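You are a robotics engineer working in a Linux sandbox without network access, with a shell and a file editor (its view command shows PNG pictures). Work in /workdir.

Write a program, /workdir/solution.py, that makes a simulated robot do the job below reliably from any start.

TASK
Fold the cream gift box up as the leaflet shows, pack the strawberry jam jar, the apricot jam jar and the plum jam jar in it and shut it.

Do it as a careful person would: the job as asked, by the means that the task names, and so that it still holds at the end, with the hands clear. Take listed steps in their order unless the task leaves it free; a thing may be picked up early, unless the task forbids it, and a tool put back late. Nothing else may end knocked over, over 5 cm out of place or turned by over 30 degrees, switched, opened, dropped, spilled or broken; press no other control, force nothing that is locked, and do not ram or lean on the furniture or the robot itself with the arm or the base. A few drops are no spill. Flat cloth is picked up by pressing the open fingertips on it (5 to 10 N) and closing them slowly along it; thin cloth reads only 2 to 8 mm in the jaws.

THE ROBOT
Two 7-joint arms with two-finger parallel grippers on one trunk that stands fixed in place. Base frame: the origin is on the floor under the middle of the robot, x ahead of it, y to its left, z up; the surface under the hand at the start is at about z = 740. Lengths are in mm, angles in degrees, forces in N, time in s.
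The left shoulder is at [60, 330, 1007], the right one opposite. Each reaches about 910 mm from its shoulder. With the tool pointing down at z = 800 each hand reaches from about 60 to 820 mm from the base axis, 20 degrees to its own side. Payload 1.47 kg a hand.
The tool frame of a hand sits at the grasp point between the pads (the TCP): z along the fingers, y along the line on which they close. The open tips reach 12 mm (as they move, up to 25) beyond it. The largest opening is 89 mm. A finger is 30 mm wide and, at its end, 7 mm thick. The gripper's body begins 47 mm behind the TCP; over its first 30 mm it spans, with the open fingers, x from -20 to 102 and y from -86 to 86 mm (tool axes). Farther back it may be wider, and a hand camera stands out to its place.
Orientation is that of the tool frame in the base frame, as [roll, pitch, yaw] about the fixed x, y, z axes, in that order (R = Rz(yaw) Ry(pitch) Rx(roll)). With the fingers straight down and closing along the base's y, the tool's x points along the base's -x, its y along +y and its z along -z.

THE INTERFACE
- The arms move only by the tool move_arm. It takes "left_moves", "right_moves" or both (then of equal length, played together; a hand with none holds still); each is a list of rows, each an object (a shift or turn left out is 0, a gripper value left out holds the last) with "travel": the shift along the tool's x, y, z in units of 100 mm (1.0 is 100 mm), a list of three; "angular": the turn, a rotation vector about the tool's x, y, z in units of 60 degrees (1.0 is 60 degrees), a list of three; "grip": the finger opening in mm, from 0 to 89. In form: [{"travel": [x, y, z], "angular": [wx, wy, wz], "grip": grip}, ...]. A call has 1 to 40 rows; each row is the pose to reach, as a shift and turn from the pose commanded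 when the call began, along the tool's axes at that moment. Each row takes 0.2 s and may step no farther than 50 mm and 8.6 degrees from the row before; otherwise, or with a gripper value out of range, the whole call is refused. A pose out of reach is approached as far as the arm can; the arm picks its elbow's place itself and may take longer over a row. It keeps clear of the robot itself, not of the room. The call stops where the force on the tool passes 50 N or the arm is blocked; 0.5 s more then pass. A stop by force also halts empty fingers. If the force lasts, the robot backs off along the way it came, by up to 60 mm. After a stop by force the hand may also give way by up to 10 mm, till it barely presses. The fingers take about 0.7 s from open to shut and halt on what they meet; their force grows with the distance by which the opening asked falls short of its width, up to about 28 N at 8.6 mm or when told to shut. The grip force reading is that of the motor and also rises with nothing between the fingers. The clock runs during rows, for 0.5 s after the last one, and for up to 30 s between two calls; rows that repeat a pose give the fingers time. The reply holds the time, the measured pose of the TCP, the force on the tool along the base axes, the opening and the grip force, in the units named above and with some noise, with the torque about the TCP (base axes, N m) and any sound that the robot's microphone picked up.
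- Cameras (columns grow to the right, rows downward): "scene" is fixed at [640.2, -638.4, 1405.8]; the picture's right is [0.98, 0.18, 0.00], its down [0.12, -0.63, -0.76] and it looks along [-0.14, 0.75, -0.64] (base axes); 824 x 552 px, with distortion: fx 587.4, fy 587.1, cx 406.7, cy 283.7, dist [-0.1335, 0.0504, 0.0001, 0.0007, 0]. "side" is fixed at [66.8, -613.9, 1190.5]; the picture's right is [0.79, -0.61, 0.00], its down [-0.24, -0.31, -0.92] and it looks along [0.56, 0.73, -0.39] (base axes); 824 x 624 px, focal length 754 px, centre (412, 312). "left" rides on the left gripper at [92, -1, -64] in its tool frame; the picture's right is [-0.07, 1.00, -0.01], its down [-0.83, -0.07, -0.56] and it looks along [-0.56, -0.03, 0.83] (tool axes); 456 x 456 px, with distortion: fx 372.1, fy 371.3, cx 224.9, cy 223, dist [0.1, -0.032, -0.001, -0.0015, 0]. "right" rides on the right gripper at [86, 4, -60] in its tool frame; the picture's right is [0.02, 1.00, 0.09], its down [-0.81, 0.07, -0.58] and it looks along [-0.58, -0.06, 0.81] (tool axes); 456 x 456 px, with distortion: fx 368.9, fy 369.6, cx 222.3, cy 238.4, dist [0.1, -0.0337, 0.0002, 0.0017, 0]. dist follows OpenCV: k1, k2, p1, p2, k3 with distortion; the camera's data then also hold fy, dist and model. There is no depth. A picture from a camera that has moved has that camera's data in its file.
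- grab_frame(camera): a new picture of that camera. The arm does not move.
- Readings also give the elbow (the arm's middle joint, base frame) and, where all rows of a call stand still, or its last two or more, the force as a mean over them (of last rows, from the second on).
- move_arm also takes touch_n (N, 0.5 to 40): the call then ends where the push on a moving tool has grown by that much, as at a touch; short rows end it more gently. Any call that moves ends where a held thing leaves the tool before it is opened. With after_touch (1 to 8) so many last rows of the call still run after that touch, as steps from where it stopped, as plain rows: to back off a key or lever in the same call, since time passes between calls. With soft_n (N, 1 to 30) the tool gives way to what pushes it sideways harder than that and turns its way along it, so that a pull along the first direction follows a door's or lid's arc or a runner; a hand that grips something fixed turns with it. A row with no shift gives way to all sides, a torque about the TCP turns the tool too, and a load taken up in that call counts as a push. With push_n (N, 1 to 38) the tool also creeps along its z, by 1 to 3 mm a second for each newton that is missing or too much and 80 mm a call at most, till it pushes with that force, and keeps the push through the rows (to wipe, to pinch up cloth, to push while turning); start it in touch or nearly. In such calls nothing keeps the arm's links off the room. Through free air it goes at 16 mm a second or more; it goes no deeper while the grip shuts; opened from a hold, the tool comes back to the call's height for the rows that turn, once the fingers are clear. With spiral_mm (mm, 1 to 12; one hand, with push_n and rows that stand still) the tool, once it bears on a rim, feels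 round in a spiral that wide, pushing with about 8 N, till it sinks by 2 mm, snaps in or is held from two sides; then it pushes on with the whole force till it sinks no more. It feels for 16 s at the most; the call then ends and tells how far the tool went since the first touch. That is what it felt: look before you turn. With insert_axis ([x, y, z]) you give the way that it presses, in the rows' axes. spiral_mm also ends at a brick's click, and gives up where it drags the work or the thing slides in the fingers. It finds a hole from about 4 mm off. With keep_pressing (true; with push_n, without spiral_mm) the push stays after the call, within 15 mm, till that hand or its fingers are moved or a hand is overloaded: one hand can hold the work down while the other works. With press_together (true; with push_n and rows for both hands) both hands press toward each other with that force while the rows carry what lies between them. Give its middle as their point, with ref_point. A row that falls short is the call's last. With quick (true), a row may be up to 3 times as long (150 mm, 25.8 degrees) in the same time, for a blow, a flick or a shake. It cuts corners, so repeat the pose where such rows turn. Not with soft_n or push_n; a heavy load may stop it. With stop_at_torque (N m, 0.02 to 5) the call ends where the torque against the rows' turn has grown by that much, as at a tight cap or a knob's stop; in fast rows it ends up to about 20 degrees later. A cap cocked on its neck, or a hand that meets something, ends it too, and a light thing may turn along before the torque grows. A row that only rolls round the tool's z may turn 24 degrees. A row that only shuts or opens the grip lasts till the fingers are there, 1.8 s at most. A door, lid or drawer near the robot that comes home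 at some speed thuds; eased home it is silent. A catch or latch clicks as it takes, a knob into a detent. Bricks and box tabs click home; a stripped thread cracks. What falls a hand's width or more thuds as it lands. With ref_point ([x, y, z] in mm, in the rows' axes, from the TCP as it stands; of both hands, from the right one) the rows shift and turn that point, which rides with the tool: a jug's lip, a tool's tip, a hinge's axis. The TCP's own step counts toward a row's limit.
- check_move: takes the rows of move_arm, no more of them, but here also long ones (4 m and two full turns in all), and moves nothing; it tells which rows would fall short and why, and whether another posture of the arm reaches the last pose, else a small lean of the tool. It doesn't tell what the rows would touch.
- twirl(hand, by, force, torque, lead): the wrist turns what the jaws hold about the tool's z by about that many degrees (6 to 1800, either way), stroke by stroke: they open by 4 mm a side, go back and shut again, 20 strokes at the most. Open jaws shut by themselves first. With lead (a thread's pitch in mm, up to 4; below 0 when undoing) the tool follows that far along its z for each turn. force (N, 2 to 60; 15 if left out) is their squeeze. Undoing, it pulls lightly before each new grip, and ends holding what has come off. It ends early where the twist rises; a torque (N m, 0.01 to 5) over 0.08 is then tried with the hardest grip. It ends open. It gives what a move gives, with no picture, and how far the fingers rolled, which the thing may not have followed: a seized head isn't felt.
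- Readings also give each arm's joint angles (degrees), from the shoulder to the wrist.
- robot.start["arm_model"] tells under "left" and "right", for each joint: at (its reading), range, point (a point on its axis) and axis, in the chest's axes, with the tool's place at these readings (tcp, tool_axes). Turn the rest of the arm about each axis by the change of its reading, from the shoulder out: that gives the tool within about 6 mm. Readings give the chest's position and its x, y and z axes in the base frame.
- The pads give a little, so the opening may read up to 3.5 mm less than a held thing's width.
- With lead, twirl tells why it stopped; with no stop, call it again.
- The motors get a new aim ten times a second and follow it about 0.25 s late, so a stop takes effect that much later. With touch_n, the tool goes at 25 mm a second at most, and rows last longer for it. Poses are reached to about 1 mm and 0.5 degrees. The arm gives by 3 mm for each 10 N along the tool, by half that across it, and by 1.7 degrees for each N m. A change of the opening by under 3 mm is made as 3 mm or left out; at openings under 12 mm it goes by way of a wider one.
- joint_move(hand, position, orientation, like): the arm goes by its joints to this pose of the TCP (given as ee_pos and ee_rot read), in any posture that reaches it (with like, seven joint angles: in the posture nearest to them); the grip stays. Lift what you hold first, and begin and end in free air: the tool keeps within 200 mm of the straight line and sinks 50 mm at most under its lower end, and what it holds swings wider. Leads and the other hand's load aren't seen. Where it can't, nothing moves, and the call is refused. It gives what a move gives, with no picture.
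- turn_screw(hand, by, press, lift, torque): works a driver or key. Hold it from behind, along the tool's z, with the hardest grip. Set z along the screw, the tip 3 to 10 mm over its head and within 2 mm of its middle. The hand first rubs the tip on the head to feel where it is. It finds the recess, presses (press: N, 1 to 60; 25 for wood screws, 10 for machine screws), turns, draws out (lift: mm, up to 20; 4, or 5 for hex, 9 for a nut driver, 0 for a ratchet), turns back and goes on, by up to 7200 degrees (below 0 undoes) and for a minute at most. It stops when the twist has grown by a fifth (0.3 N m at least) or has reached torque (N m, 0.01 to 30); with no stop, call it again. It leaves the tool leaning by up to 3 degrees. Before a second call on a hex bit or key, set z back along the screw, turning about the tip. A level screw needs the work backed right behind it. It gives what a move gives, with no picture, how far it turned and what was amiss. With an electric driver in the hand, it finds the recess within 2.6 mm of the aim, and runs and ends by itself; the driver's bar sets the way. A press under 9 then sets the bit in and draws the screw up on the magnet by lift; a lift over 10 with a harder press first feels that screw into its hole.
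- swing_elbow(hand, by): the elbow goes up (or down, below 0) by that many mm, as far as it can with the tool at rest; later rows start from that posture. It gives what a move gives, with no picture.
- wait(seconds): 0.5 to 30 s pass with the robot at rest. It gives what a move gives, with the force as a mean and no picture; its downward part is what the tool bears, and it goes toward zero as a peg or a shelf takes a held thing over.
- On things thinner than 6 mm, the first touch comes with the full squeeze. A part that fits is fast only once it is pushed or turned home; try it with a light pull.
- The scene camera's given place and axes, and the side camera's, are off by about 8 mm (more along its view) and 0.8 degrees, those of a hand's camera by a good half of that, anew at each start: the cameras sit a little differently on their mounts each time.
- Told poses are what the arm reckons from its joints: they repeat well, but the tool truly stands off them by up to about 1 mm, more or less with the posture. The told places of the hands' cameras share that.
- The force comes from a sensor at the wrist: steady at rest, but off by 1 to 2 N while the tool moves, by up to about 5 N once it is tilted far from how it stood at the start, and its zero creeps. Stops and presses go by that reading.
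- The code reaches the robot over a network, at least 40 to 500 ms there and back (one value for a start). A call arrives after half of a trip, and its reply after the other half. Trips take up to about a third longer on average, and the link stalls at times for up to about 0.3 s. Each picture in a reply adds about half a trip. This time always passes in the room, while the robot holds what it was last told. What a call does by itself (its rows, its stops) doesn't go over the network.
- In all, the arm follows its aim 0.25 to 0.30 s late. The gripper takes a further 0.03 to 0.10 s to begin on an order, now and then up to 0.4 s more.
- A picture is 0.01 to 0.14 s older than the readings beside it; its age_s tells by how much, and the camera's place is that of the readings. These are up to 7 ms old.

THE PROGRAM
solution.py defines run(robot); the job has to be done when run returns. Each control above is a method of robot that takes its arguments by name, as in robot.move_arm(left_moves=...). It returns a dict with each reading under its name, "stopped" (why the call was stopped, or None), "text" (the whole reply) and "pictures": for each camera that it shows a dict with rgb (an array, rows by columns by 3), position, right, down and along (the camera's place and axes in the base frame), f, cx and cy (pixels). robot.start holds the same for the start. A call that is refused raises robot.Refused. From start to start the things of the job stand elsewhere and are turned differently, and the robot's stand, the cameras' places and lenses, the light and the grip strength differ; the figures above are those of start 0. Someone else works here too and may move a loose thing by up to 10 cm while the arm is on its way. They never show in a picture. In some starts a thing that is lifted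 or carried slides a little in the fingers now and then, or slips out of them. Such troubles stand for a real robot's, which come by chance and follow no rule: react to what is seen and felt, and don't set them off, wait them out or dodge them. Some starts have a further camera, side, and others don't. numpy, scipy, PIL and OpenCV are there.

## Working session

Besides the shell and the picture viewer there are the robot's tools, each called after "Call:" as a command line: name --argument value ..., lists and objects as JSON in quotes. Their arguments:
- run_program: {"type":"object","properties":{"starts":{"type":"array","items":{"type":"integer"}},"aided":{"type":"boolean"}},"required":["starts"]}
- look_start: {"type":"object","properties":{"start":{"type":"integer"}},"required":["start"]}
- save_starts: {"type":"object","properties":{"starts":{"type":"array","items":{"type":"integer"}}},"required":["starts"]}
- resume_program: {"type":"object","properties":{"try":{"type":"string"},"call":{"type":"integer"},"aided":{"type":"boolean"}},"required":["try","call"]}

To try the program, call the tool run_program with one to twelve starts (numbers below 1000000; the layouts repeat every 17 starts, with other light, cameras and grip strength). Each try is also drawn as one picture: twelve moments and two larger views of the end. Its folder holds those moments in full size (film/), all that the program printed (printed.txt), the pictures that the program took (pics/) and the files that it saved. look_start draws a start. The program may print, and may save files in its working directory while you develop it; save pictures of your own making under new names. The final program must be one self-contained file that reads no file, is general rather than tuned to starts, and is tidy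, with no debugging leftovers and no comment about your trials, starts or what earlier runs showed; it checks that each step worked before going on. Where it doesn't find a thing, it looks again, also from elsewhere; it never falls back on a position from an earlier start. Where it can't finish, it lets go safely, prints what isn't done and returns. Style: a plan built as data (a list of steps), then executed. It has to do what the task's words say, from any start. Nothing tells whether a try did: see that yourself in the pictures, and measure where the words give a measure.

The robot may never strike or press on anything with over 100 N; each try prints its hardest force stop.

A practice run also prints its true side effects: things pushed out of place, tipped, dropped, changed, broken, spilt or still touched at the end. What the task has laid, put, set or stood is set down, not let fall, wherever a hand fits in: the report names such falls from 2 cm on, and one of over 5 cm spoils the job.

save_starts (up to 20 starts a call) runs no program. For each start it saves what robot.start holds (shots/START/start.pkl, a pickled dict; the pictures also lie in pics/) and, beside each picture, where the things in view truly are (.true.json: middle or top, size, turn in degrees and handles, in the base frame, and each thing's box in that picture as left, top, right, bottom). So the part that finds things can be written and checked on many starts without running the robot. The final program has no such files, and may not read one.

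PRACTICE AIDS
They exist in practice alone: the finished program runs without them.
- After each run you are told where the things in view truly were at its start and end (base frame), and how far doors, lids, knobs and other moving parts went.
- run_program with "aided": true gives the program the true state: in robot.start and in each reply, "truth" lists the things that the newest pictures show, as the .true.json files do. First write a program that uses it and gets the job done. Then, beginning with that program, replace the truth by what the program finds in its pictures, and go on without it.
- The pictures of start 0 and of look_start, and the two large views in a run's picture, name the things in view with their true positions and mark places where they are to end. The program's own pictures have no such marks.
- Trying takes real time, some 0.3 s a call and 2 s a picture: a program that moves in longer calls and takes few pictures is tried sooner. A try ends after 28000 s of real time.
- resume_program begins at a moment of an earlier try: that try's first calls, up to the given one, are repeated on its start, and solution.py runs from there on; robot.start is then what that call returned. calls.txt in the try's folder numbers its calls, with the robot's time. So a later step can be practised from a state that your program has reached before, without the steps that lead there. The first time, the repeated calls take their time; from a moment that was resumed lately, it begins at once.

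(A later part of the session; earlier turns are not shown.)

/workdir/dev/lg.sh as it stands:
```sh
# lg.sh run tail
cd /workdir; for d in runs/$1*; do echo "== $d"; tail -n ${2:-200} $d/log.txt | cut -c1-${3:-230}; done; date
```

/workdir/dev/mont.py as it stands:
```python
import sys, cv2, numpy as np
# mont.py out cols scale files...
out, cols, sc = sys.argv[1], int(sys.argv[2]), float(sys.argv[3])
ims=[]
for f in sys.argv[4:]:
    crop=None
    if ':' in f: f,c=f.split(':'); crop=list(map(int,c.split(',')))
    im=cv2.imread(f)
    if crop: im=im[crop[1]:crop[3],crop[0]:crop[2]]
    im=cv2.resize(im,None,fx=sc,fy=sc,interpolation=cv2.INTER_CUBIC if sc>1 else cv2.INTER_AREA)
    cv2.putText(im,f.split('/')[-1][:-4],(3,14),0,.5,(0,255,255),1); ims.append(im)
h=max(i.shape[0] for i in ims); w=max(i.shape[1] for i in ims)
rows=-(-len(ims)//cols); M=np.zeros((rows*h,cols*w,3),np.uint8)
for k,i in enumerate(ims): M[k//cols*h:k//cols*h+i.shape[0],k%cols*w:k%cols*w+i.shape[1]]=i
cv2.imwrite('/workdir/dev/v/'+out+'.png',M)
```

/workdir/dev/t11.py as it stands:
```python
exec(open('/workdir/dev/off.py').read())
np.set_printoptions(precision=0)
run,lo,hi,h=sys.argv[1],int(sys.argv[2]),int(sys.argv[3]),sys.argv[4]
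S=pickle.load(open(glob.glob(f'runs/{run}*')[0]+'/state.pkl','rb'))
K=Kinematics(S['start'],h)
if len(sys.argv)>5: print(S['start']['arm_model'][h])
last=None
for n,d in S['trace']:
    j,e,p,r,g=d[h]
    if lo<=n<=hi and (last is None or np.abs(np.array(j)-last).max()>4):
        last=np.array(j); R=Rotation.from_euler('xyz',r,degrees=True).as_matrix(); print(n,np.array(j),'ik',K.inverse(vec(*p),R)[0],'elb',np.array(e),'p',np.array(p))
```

Call:
resume_program --try "runs/054_start0" --call 214 --aided true

```text
start 0: the program ran to its end; ended at 403 s after 36 calls; force stops 0; side effects: jam box is still touched; picture: runs/056_start0/film.png
truly, at the start (base frame, mm): cream gift box middle [449.0, -71.0, 742.0], turned -92.0 degrees; strawberry jam jar middle [682.0, 112.0, 760.0], turned -90.0 degrees; cream gift box inside top [453.0, -71.0, 743.0], turned -92.0 degrees; apricot jam jar middle [536.0, 233.0, 760.0], turned -123.0 degrees; plum jam jar middle [613.0, 230.0, 760.0], turned 74.0 degrees; cream gift box right outer wall middle [444.0, -194.0, 742.0], turned to -0.0 degrees (shut 90.0, open 0.0); cream gift box right wall top middle [443.0, -226.0, 742.0], turned to 0.0 degrees (shut 90.0, open 0.0); cream gift box right front ear middle [360.0, -183.0, 742.0], turned to -0.0 degrees (shut 90.0, open 0.0); cream gift box right back ear middle [528.0, -189.0, 742.0], turned to 0.0 degrees (shut 90.0, open 0.0); cream gift box front wall middle [364.0, -68.0, 742.0], turned to 0.0 degrees (shut 90.0, open 0.0); cream gift box back wall middle [534.0, -75.0, 742.0], turned to -0.0 degrees (shut 90.0, open 0.0); cream gift box right inner wall middle [441.0, -258.0, 742.0], turned to 0.0 degrees (shut 90.0, open 0.0); cream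 gift box right lid wing middle [615.0, -181.0, 742.0], turned to 0.0 degrees (shut 90.0, open 0.0); cream gift box lid middle [618.0, -78.0, 742.0], turned to -0.0 degrees (shut 90.0, open 0.0); cream gift box left outer wall middle [454.0, 51.0, 742.0], turned to -0.0 degrees (shut 90.0, open 0.0); cream gift box left front ear middle [369.0, 47.0, 742.0], turned to -0.0 degrees (shut 90.0, open 0.0)
truly, at the end (base frame, mm): cream gift box middle [459.0, -15.0, 742.0], turned -90.0 degrees; strawberry jam jar middle [711.0, 139.0, 760.0], turned -87.0 degrees; cream gift box inside top [463.0, -15.0, 743.0], turned -90.0 degrees; apricot jam jar middle [532.0, 316.0, 760.0], turned -112.0 degrees; plum jam jar middle [657.0, 258.0, 760.0], turned 78.0 degrees; cream gift box right outer wall middle [459.0, -138.0, 742.0], turned to 0.0 degrees (shut 90.0, open 0.0); cream gift box front wall middle [399.0, -15.0, 770.0], turned to 83.1 degrees (shut 90.0, open 0.0); cream gift box right front ear middle [383.0, -124.0, 767.0], turned to -40.3 degrees (shut 90.0, open 0.0); cream gift box back wall middle [520.0, -15.0, 770.0], turned to 81.4 degrees (shut 90.0, open 0.0); cream gift box right back ear middle [536.0, -124.0, 766.0], turned to -42.0 degrees (shut 90.0, open 0.0); cream gift box right wall top middle [459.0, -170.0, 742.0], turned to 1.2 degrees (shut 90.0, open 0.0); cream gift box right lid wing middle [532.0, -119.0, 854.0], turned to 0.0 degrees (shut 90.0, open 0.0); cream gift box right inner wall middle [459.0, -202.0, 743.0], turned to 1.3 degrees (shut 90.0, open 0.0); cream gift box lid middle [532.0, -15.0, 853.0], turned to 0.5 degrees (shut 90.0, open 0.0); cream gift box left front ear middle [424.0, 77.0, 772.0], turned to 85.0 degrees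 (shut 90.0, open 0.0); cream gift box left inner wall middle [459.0, 171.0, 742.0], turned to 0.2 degrees (shut 90.0, open 0.0)
truly, parts that move: cream gift box right outer wall turns from 90 (shut) to 0 (open) degrees: -0 at the start, -0 to -0 on the way, 0 at the end; cream gift box right wall top turns from 90 (shut) to 0 (open) degrees: 0 at the start, 0 to 1.2 on the way, 1.2 at the end; cream gift box right front ear turns from 90 (shut) to 0 (open) degrees: -0 at the start, -40.3 to -0 on the way, -40.3 at the end; cream gift box right back ear turns from 90 (shut) to 0 (open) degrees: 0 at the start, -42 to 0 on the way, -42 at the end; cream gift box front wall turns from 90 (shut) to 0 (open) degrees: 0 at the start, 0 to 95.7 on the way, 83.1 at the end; cream gift box back wall turns from 90 (shut) to 0 (open) degrees: -0 at the start, -0 to 83.6 on the way, 81.4 at the end; cream gift box right inner wall turns from 90 (shut) to 0 (open) degrees: 0 at the start, 0 to 1.3 on the way, 1.3 at the end; cream gift box right lid wing turns from 90 (shut) to 0 (open) degrees: 0 at the start, 0 to 0 on the way, 0 at the end
```

```bash
cd /workdir && sh dev/lg.sh 056; grep -B1 JM runs/056*/detail.txt | cut -c1-130 | head -12
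```

```text
== runs/056_start0
13 [214] t=337 let go of the left side
   !! elbow 219 [62.0, 366.0, 1303.0]
 loc 625 0.80 err[0.6 0.3 0.1 0.3] bw=83(84) l=6(0)
14 [224] t=349 fold the left front ear in
 loc 684 0.89 err[ 0.6 0.4 0.1 -0.1] lfe=85(85)
15 [235] t=373 fold the left back ear in
 loc 681 0.85 err[ 0.8 -0.5 0.1 -0. ] lbe=15
   SETBACK the left back ear stands at 15 degrees
HALT
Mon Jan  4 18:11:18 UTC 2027
 [218] 343 | l [168. -20.1 96.5] F[-1. -0.2 0.7] g85.3 | r [60.1 -3.1 2.6] F[ 3.8 -4.3 22.9] g29.9 bw=84 fw=96 lfe=-40 rbe=-42 rfe
   JM [ 56.6  -2.4 -39.4 143.2  34.2  36.9  79.6] [ 36.6  -2.1 -19.5 143.2  35.4  37.4  78.8]
--
 [225] 353 | l [180. -80.5 109.9] F[-0.2 -0. 0. ] g59.5 | r [60.3 -2.9 2.6] F[ 3.3 -4.3 22.5] g29.9 bw=84 fw=96 lfe=-40 rbe=-42 rf
   JM [  53.2  -14.5  -25.6  147.8   -8.9   45.6 -135.1] [  27.8  -13.1   -0.1  148.    -0.2   45.1 -141.8]
```

```bash
cd /workdir && cat > dev/d.sh <<'E'
# d.sh run from to
cd /workdir; awk -v a=$2 -v b=$3 '{ if (match($0,/^ \[[0-9]+\]/)) n=substr($0,3,RLENGTH-3)+0; if (n>=a && n<=b) print }' runs/$1*/detail.txt | sed 's/\.[0-9]\b//g; s/\. / /g; s/\.\]/]/g; s/  */ /g; s/\[ /[/g' | cut -c1-${4:-170}
E
sh dev/d.sh 056 225 246; ls runs/056_start0/film | tr '\n' ' '; python3 dev/t11.py 056 225 246 left; python3 dev/mont.py out 3 1 $(ls runs/056_start0/pics/*left.png | tail -4|head -3)
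```

```text
 [225] 353 | l [180 -80 109] F[-0 -0 0 ] g59 | r [60 -2 2] F[3 -4 22] g29 bw=84 fw=96 lfe=-40 rbe=-42 rfe=-40 @458,-16,740/-90/0
 JM [53 -14 -25 147 -8 45 -135] [27 -13 -0 148 -0 45 -141]
 [226] 358 |*l [185 -117 40] F[-1 -0 1] g0 | r [60 -2 2] F[3 -3 22] g29 bw=84 fw=96 lfe=-40 rbe=-42 rfe=-40 @458,-16,740/-90/0
 [227] 359 |*l [113 -117 14] F[-2 -0 1] g0 | r [60 -2 2] F[3 -4 22] g29 bw=84 fw=96 lfe=-40 rbe=-42 rfe=-40 @458,-16,740/-90/0
 [228] 364 |*l [59 -28 18] F[-1 0 2 ] g0 | r [60 -2 2] F[3 -3 22 ] g29 bw=84 fw=88 lbe=-42 lfe=162 rbe=-42 rfe=-40 @459,-16,740/-90/0
 [229] 367 |*l [170 -17 78] F[-1 -0 1] g0 | r [60 -2 2] F[3 -3 22] g29 bw=84 fw=83 lfe=85 rbe=-42 rfe=-40 @459,-16,740/-90/0
 [230] 372 |*l [179 -80 110] F[-0 -0 0 ] g59 | r [60 -2 2] F[3 -3 22] g29 bw=84 fw=83 lfe=85 rbe=-42 rfe=-40 @459,-16,740/-90/0
 [231] 373 | l [180 -80 110 ] F[-0 -0 0] g59 | r [60 -2 2] F[3 -3 22] g29 bw=84 fw=83 lfe=85 rbe=-42 rfe=-40 @459,-16,740/-90/0
 loc 684 0.89 err[0 0 0 -0] lfe=85(85)
15 [235] t=373 fold the left back ear in
 [236] 381 |*l [184 117 40] F[-1 -0 1] g0 | r [60 -3 2] F[3 -3 22 ] g29 bw=84 fw=83 lbe=-42 rbe=-42 rfe=-40 @459,-16,740/-90/0
 [237] 382 |*l [113 117 14] F[-1 -0 1] g0 | r [60 -3 2] F[2 -3 21] g29 bw=84 fw=83 lbe=-42 rbe=-42 rfe=-40 @459,-16,740/-90/0
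 [238] 387 |*l [59 27 18] F[-2 -0 1] g0 | r [60 -3 2] F[2 -3 21] g29 bw=82 fw=83 lbe=155 lfe=85 rbe=-42 rfe=-40 @459,-16,740/-90/0
 [239] 391 |*l [169 17 78] F[-2 -0 1] g0 | r [60 -2 2] F[2 -3 22 ] g29 bw=81 fw=83 lbe=80 rbe=-42 rfe=-40 @459,-15,740/-90/0
 [240] 395 |*l [179 -79 110] F[-0 -0 0] g60 | r [60 -2 2] F[2 -3 22 ] g29 bw=81 fw=83 lfe=85 rbe=-42 rfe=-40 @459,-15,740/-90/0
 [241] 397 | l [179 -79 110] F[-0 -0 0] g60 | r [60 -2 2] F[2 -3 21] g29 bw=81 fw=83 lfe=85 rbe=-42 rfe=-40 @459,-15,740/-90/0
 loc 681 0.85 err[0 -0 0 -0 ] lbe=15
 SETBACK the left back ear stands at 15 degrees
 [246] 401 | l [179 -79 110] F[-0 -0 0] g60 | r [60 -3 2] F[2 -3 21] g29 bw=81 fw=83 lfe=85 rbe=-42 rfe=-40 @459,-15,740/-90/0
HALT
00_335s.png 01_349s.png 02_349s.png 03_372s.png 04_373s.png 05_373s.png 06_395s.png 07_395s.png 08_397s.png 09_401s.png 10_401s.png 11_403s.png 225 [  28.  -13.   -0.  148.   -0.   45. -142.] ik [  28.  -13.    0.  148.   -0.   45. -142.] elb [  47.  337. 1304.] p [377. 164. 871.]
226 [  2.  -5.   5. 161.  71.  45. 125.] ik [  6.  -6.   0. 161.  71.  45. 126.] elb [  84.  325. 1304.] p [340. 185. 799.]
227 [ 10.   4.  13. 156.  89.  37. 120.] ik [ 23.   4.   0. 156.  90.  38. 120.] elb [ 128.  306. 1296.] p [340. 113. 773.]
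228 [ 12.  17.  13. 138.  82.  34. 131.] ik [ 25.  16.   0. 138.  84.  37. 130.] elb [ 188.  290. 1273.] p [430.  60. 777.]
229 [  3.   4.   3. 143.  62.  48. 137.] ik [  6.   3.   0. 143.  62.  49. 137.] elb [ 130.  324. 1296.] p [440. 170. 837.]
230 [  24.  -13.    4.  148.    1.   45. -143.] ik [  28.  -13.    0.  148.   -0.   45. -142.] elb [  44.  333. 1304.] p [377. 164. 871.]
236 [ 12.  30. -12. 113.  62.  57. 138.] ik [  2.  29.   0. 113.  57.  53. 140.] elb [ 247.  300. 1236.] p [577. 185. 799.]
237 [ 17.  34.  -7. 111.  67.  50. 139.] ik [ 11.  33.   0. 111.  64.  47. 140.] elb [ 259.  276. 1222.] p [577. 114. 773.]
238 [ 23.  21.   2. 132.  97.  32. 110.] ik [ 25.  20.   0. 132.  97.  33. 110.] elb [ 199.  269. 1263.] p [483.  60. 776.]
239 [ 13.  10.  -8. 135.  61.  51. 138.] ik [  5.   9.   0. 135.  60.  50. 139.] elb [ 160.  315. 1287.] p [478. 170. 836.]
240 [  32.  -13.   -4.  148.   -2.   45. -142.] ik [  28.  -13.    0.  148.   -0.   45. -142.] elb [  50.  341. 1304.] p [380. 164. 871.]
```

View /workdir/dev/v/out.png

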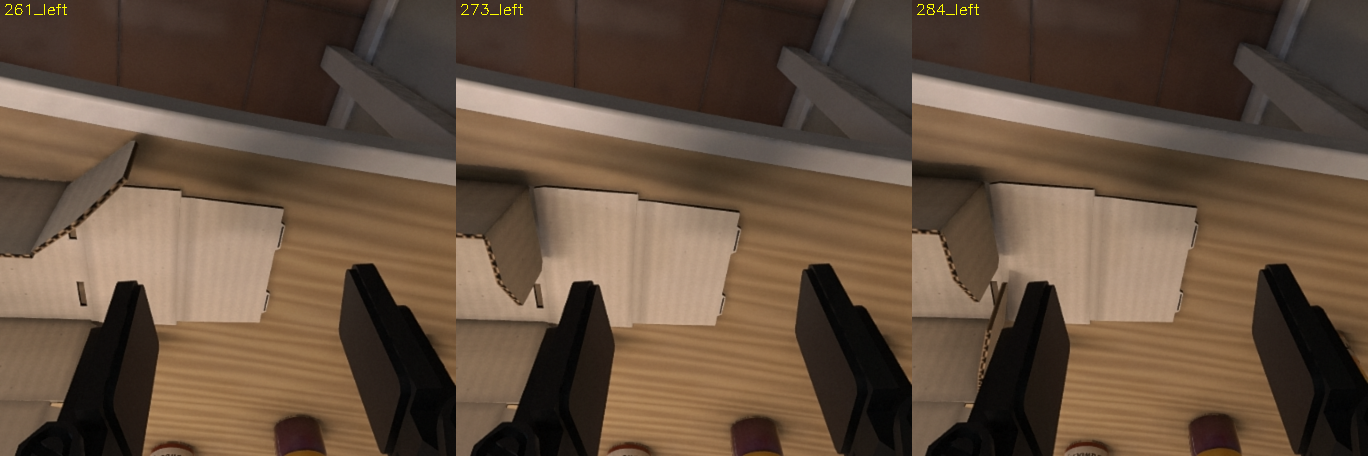

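```bash
cd /workdir && ls && wc -l src/*.py && cat src/a_base.py src/b_model.py
```

```text
__pycache__
dev
pics
runs
shots
solution.py
src
start0
  244 src/a_base.py
  153 src/b_model.py
  312 src/c_vision.py
  138 src/d_job.py
  158 src/e_prepare.py
  123 src/f_jars.py
  333 src/g_fold.py
   82 src/h_plan.py
 1543 total
"""Fold a cardboard gift box, pack three jam jars in it and shut it.

Lengths are in mm, angles in degrees, forces in N. The box frame has its origin
on the table under the middle of the box's base, with X to the right, Y toward
the lid and Z up. Hand movements are written for the right hand in that frame
and are mirrored for the left hand. The steps of the job are listed in PLAN.
"""
import re
from collections import namedtuple

import cv2
import numpy as np
from scipy import ndimage
from scipy.spatial import cKDTree
from scipy.spatial.transform import Rotation

LEFT, RIGHT = "left", "right"
HANDS = (LEFT, RIGHT)
SIGN = {LEFT: -1, RIGHT: 1}
OTHER = {LEFT: RIGHT, RIGHT: LEFT}
EX, EY, EZ = np.eye(3)


class Setback(Exception):
    """A step went wrong."""


# ---------------------------------------------------------------- geometry

def vec(*values):
    return np.array(values, float)


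def unit(v):
    return np.asarray(v, float) / np.linalg.norm(v, axis=-1, keepdims=True)


def sind(angle):
    return np.sin(np.radians(angle))


def cosd(angle):
    return np.cos(np.radians(angle))


def wrap(angle):
    return (angle + 180) % 360 - 180


def heading(azimuth):
    return vec(cosd(azimuth), sind(azimuth), 0)


def azimuth_of(v):
    return np.degrees(np.arctan2(v[1], v[0]))


def rot(axis, angle):
    x, y, z = unit(axis)
    cross = np.array([[0, -z, y], [z, 0, -x], [-y, x, 0]])
    return np.eye(3) + sind(angle) * cross + (1 - cosd(angle)) * cross @ cross


def down(azimuth):
    """Fingers straight down, with the hand's camera toward the azimuth."""
    x = heading(azimuth)
    return np.column_stack([x, np.cross(-EZ, x), -EZ])


def lean(axes, azimuth, angle):
    """Tilt a hand so that its wrist goes toward the azimuth."""
    return rot(heading(azimuth + 90), angle) @ axes


def swung(point, axes, pivot, axis, angle):
    """A point and orientation, turned about a hinge."""
    turn = rot(axis, angle)
    return vec(*pivot) + turn @ (vec(*point) - pivot), turn @ axes


def finger_reach(opening):
    """How far the fingertips stand beyond the TCP."""
    return np.sqrt(55 ** 2 - (opening / 2 - 9) ** 2) - 30


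# ---------------------------------------------------------------- the robot

Pose = namedtuple("Pose", "position axes opening")
ELBOW_DRIFT = {LEFT: 10, RIGHT: 25}


class Kinematics:
    """Forward and inverse kinematics of one arm."""

    def __init__(self, start, hand):
        model, chest = start["arm_model"][hand], vec(*start["chest position"])
        self.home = np.array(model["at"])
        self.points = np.array(model["point"]) + chest
        self.joint_axes = unit(model["axis"])
        self.tcp = vec(*model["tcp"]) + chest
        self.tool = Rotation.from_matrix(np.transpose(model["tool_axes"])).as_matrix()
        self.shoulder = self.points[0]
        self.roll_sign = np.sign(self.joint_axes[6] @ self.tool[:, 2])

    def forward(self, joints):
        """The TCP, the tool's axes, and a point and the axis of each joint."""
        turn, shift, points, axes = np.eye(3), np.zeros(3), [], []
        for point, axis, angle in zip(self.points, self.joint_axes, joints - self.home):
            points.append(turn @ point + shift)
            axes.append(turn @ axis)
            own = rot(axis, angle)
            shift = shift + turn @ (point - own @ point)
            turn = turn @ own
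        return turn @ self.tcp + shift, turn @ self.tool, np.array(points), np.array(axes)

    def inverse(self, position, axes):
        """Joint angles with the elbow up, and by how much they miss the pose."""
        wrist = position - 247 * axes[:, 2] - self.shoulder
        joints = vec(azimuth_of(wrist) * self.joint_axes[0][2], 10, 0, 100, 0, 70, 0)
        free = [0, 1, 3, 4, 5]
        for _ in range(30):
            tcp, tool, points, spins = self.forward(joints)
            error = np.r_[position - tcp, 300 * np.cross(tool[:, 2], axes[:, 2])]
            if np.linalg.norm(error) < 0.1:
                break
            tilts = spins - np.outer(spins @ tool[:, 2], tool[:, 2])
            jacobian = np.vstack([np.cross(spins, tcp - points).T, 300 * tilts.T])[:, free]
            step = np.degrees(np.linalg.solve(jacobian.T @ jacobian + 100 * np.eye(5), jacobian.T @ error))
            joints[free] += step * min(1, 20 / np.abs(step).max())
        joints[6] = azimuth_of((tool[:, 0] @ axes[:, 0], np.cross(tool[:, 0], axes[:, 0]) @ spins[6]))
        return joints, np.linalg.norm(error)


class Rig:
    """Both arms, driven along poses in the base frame."""

    MAX_ROWS = 40

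    def __init__(self, robot, start):
        self.robot = robot
        self.reply = robot.start
        self.arms = {hand: Kinematics(start, hand) for hand in HANDS}
        self.aim = {hand: self.pose(hand) for hand in HANDS}
        self.clicks = 0

    def pose(self, hand):
        axes = Rotation.from_euler("xyz", self.reply[hand + "_ee_rot"], degrees=True).as_matrix()
        return Pose(vec(*self.reply[hand + "_ee_pos"]), axes, self.reply[hand + "_grip_width"])

    def joints(self, hand):
        return vec(*self.reply[hand + "_joint angles"])

    def force(self, hand):
        return vec(*self.reply.get(hand + "_mean force", self.reply[hand + "_force"]))

    def adopt_measured_pose(self, hand):
        self.aim[hand] = self.pose(hand)._replace(opening=self.aim[hand].opening)

    def settle(self):
        self.reply = self.robot.wait(seconds=0.5)

    def move(self, paths, step=40, turn=8, rest=0, **options):
        """Follow one list of poses per hand. Returns why the arms stopped early, or None."""
        rows = self._interpolate(paths, step, turn)
        rows += rows[-1:] * rest
        while rows:
            batch = rows[:self.MAX_ROWS]
            moves = {hand + "_moves": [self._relative(hand, row[hand]) for row in batch] for hand in paths}
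            self.reply = self.robot.move_arm(**moves, **options)
            self.clicks += str(self.reply.get("heard")).count("click")
            self.aim.update(batch[-1])
            stopped, done = self.reply["stopped"], len(batch)
            if stopped or "push_n" in options:
                for hand in paths:
                    self.adopt_measured_pose(hand)
            if stopped:
                row = re.search(r"row (\d+)", stopped)
                if "held thing left" not in stopped:
                    return stopped
                done = max(1, int(row.group(1)) - 1) if row else done
                rest_of_paths = {hand: [row[hand] for row in rows[done:]] for hand in paths}
                rows, done = self._interpolate(rest_of_paths, step + 1, turn + 0.5), 0
            rows = rows[done:]
        return None

    def travel(self, goals, quick=True):
        """Go through free air, rolling each wrist the way that its range allows."""
        for hand in goals if quick else ():
            self.raise_elbow(hand)
        paths = {hand: self._route(hand, goal) for hand, goal in goals.items()}
        pace = dict(step=70, turn=20, quick=True) if quick else {}
        stopped = self.move(paths, rest=1, **pace)
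        for hand, goal in goals.items():
            miss = np.linalg.norm(self.pose(hand).position - goal.position)
            if miss > 3:
                self.adopt_measured_pose(hand)
            if stopped or miss > 25:
                raise Setback(stopped or f"the {hand} hand did not get to its place")

    def raise_elbow(self, hand):
        """Undo the elbow's sideways drift, which would take it to the wall. The tool stays where it is."""
        (position, axes, _), joints = self.aim[hand], self.joints(hand)
        upright = joints + wrap(self.arms[hand].inverse(position, axes)[0] - joints)
        if abs(joints[2]) > ELBOW_DRIFT[hand] and abs(upright[6]) < 170 and joints[5] > 5:
            try:
                self.reply = self.robot.joint_move(
                    hand=hand, position=position.tolist(), like=upright.tolist(),
                    orientation=Rotation.from_matrix(axes).as_euler("xyz", degrees=True).tolist())
            except self.robot.Refused:
                pass

    def _route(self, hand, goal):
        arm, start = self.arms[hand], self.aim[hand]
        normal = np.cross(start.axes[:, 2], goal.axes[:, 2]) + 1e-9
        tilt = azimuth_of((start.axes[:, 2] @ goal.axes[:, 2], np.linalg.norm(normal)))
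        roll = azimuth_of(((rot(normal, tilt) @ start.axes).T @ goal.axes)[:, 0])
        needed = (arm.inverse(goal.position, goal.axes)[0][6] - self.joints(hand)[6]) * arm.roll_sign
        roll += 360 * np.round((needed - roll) / 360)
        return [Pose(start.position + t * (goal.position - start.position),
                     rot(normal, t * tilt) @ start.axes @ rot(EZ, t * roll),
                     start.opening + t * (goal.opening - start.opening)) for t in (1 / 3, 2 / 3, 1)]

    def _interpolate(self, paths, step, turn):
        rows, here = [], {hand: self.aim[hand] for hand in paths}
        for goals in zip(*paths.values()):
            there = dict(zip(paths, goals))
            shifts = {hand: there[hand].position - here[hand].position for hand in paths}
            turns = {hand: Rotation.from_matrix(here[hand].axes.T @ there[hand].axes).as_rotvec()
                     for hand in paths}
            count = max(max(np.linalg.norm(shifts[hand]) / step, np.degrees(np.linalg.norm(turns[hand])) / turn)
                        for hand in paths)
            for t in np.linspace(0, 1, max(1, int(np.ceil(count))) + 1)[1:]:
                rows.append({hand: Pose(here[hand].position + t * shifts[hand],
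                                        here[hand].axes @ Rotation.from_rotvec(t * turns[hand]).as_matrix(),
                                        (1 - t) * here[hand].opening + t * there[hand].opening)
                             for hand in paths})
            here = there
        return rows

    def _relative(self, hand, pose):
        position, axes, _ = self.aim[hand]
        return {"travel": (axes.T @ (pose.position - position) / 100).tolist(),
                "angular": (Rotation.from_matrix(axes.T @ pose.axes).as_rotvec(degrees=True) / 60).tolist(),
                "grip": float(np.clip(pose.opening, 0, 89))}


# ---------------------------------------------------------------- the box and the jars

CARD = 3.0
HALF_DEPTH = 56.5
SIDE_HINGE = 93.3
WALL_HEIGHT = 58.0
WALL_TOP = 7.0
LID_LENGTH = 109.7
FLAP_LENGTH = 51.0
WING_HINGE = 82.0
JAR_WIDTH = 43.0
JAR_HEIGHT = 40.0
LABEL_SHARE = 0.39

Panel = namedtuple("Panel", "name parent hinge outward outline cuts")


def corner_arc(centre, radius, start, end):
    return [tuple(centre + radius * heading(a)[:2]) for a in np.linspace(start, end, 5)]


def cut_blank():
    """The flat blank's panels, each with its hinge, outline and anticlockwise cut edges."""
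    def mirrored(line, sx, sy):
        return (np.array(line, float) * (sx, sy))[::sx * sy]

    def panel(name, parent, hinge, outward, cuts, sx=1, sy=1, corners=()):
        cuts = [mirrored(line, sx, sy) for line in cuts]
        points = np.vstack(cuts + [mirrored([corner], sx, sy) for corner in corners])
        outline = cv2.convexHull(points.astype(np.float32))[:, 0].astype(float)
        return Panel(name, parent, vec(hinge[0] * sx, hinge[1] * sy, CARD / 2),
                     vec(outward[0] * sx, outward[1] * sy, 0), outline, cuts)

    slot = [(84.2, 17.8), (84.2, 41.6), (88.8, 41.6), (88.8, 17.8), (84.2, 17.8)]
    slots = [mirrored(slot, sx, sy) for sx in (1, -1) for sy in (1, -1)]
    wall = [(90, HALF_DEPTH), (90, 114.3), (-90, 114.3), (-90, HALF_DEPTH)]
    rim = [(90, 114.3), (12, 114.3)]
    flap = [(77.5, 226), *corner_arc((55.5, 254), 22, 0, 90)]
    ear = [(93, 60.2), (138.5, 60.2), (142.1, 64.5), (142.1, 96.2), (118, 110.9), (93, 112)]
    wing = [(88, 118), (98, 122), (109.5, 132), (119.4, 144), (130.8, 163), (130.8, 200.8), (85, 216.5)]
    panels = [
        panel("base", None, (0, 0), (1, 0), slots, corners=[(x, y) for x in (93, -93) for y in (56.5, -56.5)]),
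        panel("front wall", "base", (0, HALF_DEPTH), (0, 1), [rim, mirrored(rim, -1, 1)], sy=-1, corners=wall),
        panel("back wall", "base", (0, HALF_DEPTH), (0, 1), [], corners=wall),
        panel("lid", "back wall", (0, 114.3), (0, 1), [], corners=[(x, y) for x in (82, -82) for y in (114.3, 224)]),
        panel("tuck flap", "lid", (0, 224), (0, 1), [[*flap, *mirrored(flap, -1, 1)]]),
    ]
    for side, sx in SIGN.items():
        outer, top = [(151.3, 57.5), (95, 57.5)], [(158.3, 53.8), (152, 53.8)]
        inner = [[(213.8, 42), (213.8, 50.8), (158.3, 53.8)], [(213.8, 0), (213.8, 17)]]
        panels += [
            panel(f"{side} front ear", "front wall", (90, 0), (1, 0), [ear], sx, -1),
            panel(f"{side} back ear", "back wall", (90, 0), (1, 0), [ear], sx),
            panel(f"{side} outer wall", "base", (SIDE_HINGE, 0), (1, 0), [outer, mirrored(outer, 1, -1)], sx),
            panel(f"{side} wall top", f"{side} outer wall", (151.3, 0), (1, 0), [top, mirrored(top, 1, -1)], sx),
            panel(f"{side} inner wall", f"{side} wall top", (158.3, 0), (1, 0),
                  inner + [mirrored(line, 1, -1) for line in inner], sx),
            panel(f"{side} lid wing", "lid", (WING_HINGE, 0), (1, 0), [wing], sx),
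        ]
    return panels


def sample_cuts(spacing=4):
    """Points along all cut edges: their panel's index, place and outward normal."""
    owners, points, normals = [], [], []
    for index, panel in enumerate(PANELS):
        for line in panel.cuts:
            for a, b in zip(line, line[1:]):
                count = max(1, round(np.linalg.norm(b - a) / spacing))
                for t in (np.arange(count) + 0.5) / count:
                    owners.append(index)
                    points.append(vec(*(a + t * (b - a)), CARD / 2))
                    normals.append(unit(vec(b[1] - a[1], a[0] - b[0], 0)))
    return np.array(owners), np.array(points), np.array(normals)


PANELS = cut_blank()
PANEL_INDEX = {panel.name: index for index, panel in enumerate(PANELS)}
CUT_OWNER, CUT_POINT, CUT_NORMAL = sample_cuts()


class Model:
    """A thing with edges, described by named values."""

    def __init__(self, state):
        self.state = state

    def __getitem__(self, name):
        return self.state.get(name, 0.0)

    def changed(self, values):
        return type(self)({**self.state, **values})

    @property
    def origin(self):
        return vec(self["x"], self["y"], self["z"])


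class Jar(Model):
    """An upright jar: the middle of its lid ("x", "y", "z") and its "width". Its edge is the lid label's."""

    def cut_edges(self, eye):
        normals = np.array([heading(azimuth) for azimuth in range(0, 360, 10)])
        return self.origin + LABEL_SHARE * self["width"] * normals, normals, np.tile(EZ, (len(normals), 1))

    def hides(self, eye, points):
        return np.zeros(len(points), bool)


class Box(Model):
    """Where the box is ("x", "y", "z", "yaw") and how far each panel is folded."""

    @property
    def axes(self):
        return rot(EZ, self["yaw"])

    def to_base(self, points):
        return self.origin + np.asarray(points, float) @ self.axes.T

    def from_base(self, points):
        return (points - self.origin) @ self.axes

    def placements(self):
        """The turn and shift that take each flat panel to its place in the base frame."""
        turns, shifts = [self.axes], [self.origin]
        for panel in PANELS[1:]:
            parent = PANEL_INDEX[panel.parent]
            fold = rot(vec(panel.outward[1], -panel.outward[0], 0), self[panel.name])
            turns.append(turns[parent] @ fold)
            shifts.append(shifts[parent] + turns[parent] @ (panel.hinge - fold @ panel.hinge))
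        return np.array(turns), np.array(shifts)

    def cut_edges(self, eye):
        """Points of the cut edges on the faces turned to the eye, their normals and those of the faces."""
        turns, shifts = self.placements()
        turns = turns[CUT_OWNER]
        points = np.einsum("nij,nj->ni", turns, CUT_POINT) + shifts[CUT_OWNER]
        faces = turns[:, :, 2] * np.sign(np.sum(turns[:, :, 2] * (eye - points), axis=1, keepdims=True))
        return points + faces * CARD / 2, np.einsum("nij,nj->ni", turns, CUT_NORMAL), faces

    def hides(self, eye, points, margin=2):
        """Which of the points lie behind a panel, seen from the eye."""
        hidden = np.zeros(len(points), bool)
        for panel, turn, shift in zip(PANELS, *self.placements()):
            start, ends = (eye - shift) @ turn - CARD / 2 * EZ, (points - shift) @ turn - CARD / 2 * EZ
            behind = ends[:, 2] * np.sign(start[2]) < -1
            share = start[2] / np.where(behind, start[2] - ends[:, 2], 1)
            crossings = (start + share[:, None] * (ends - start))[:, :2]
            sides = unit(np.roll(panel.outline, -1, axis=0) - panel.outline) @ [[0, -1], [1, 0]]
            hidden |= behind & np.all(crossings @ sides.T - np.sum(sides * panel.outline, axis=1) < margin, axis=1)
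        return hidden
```

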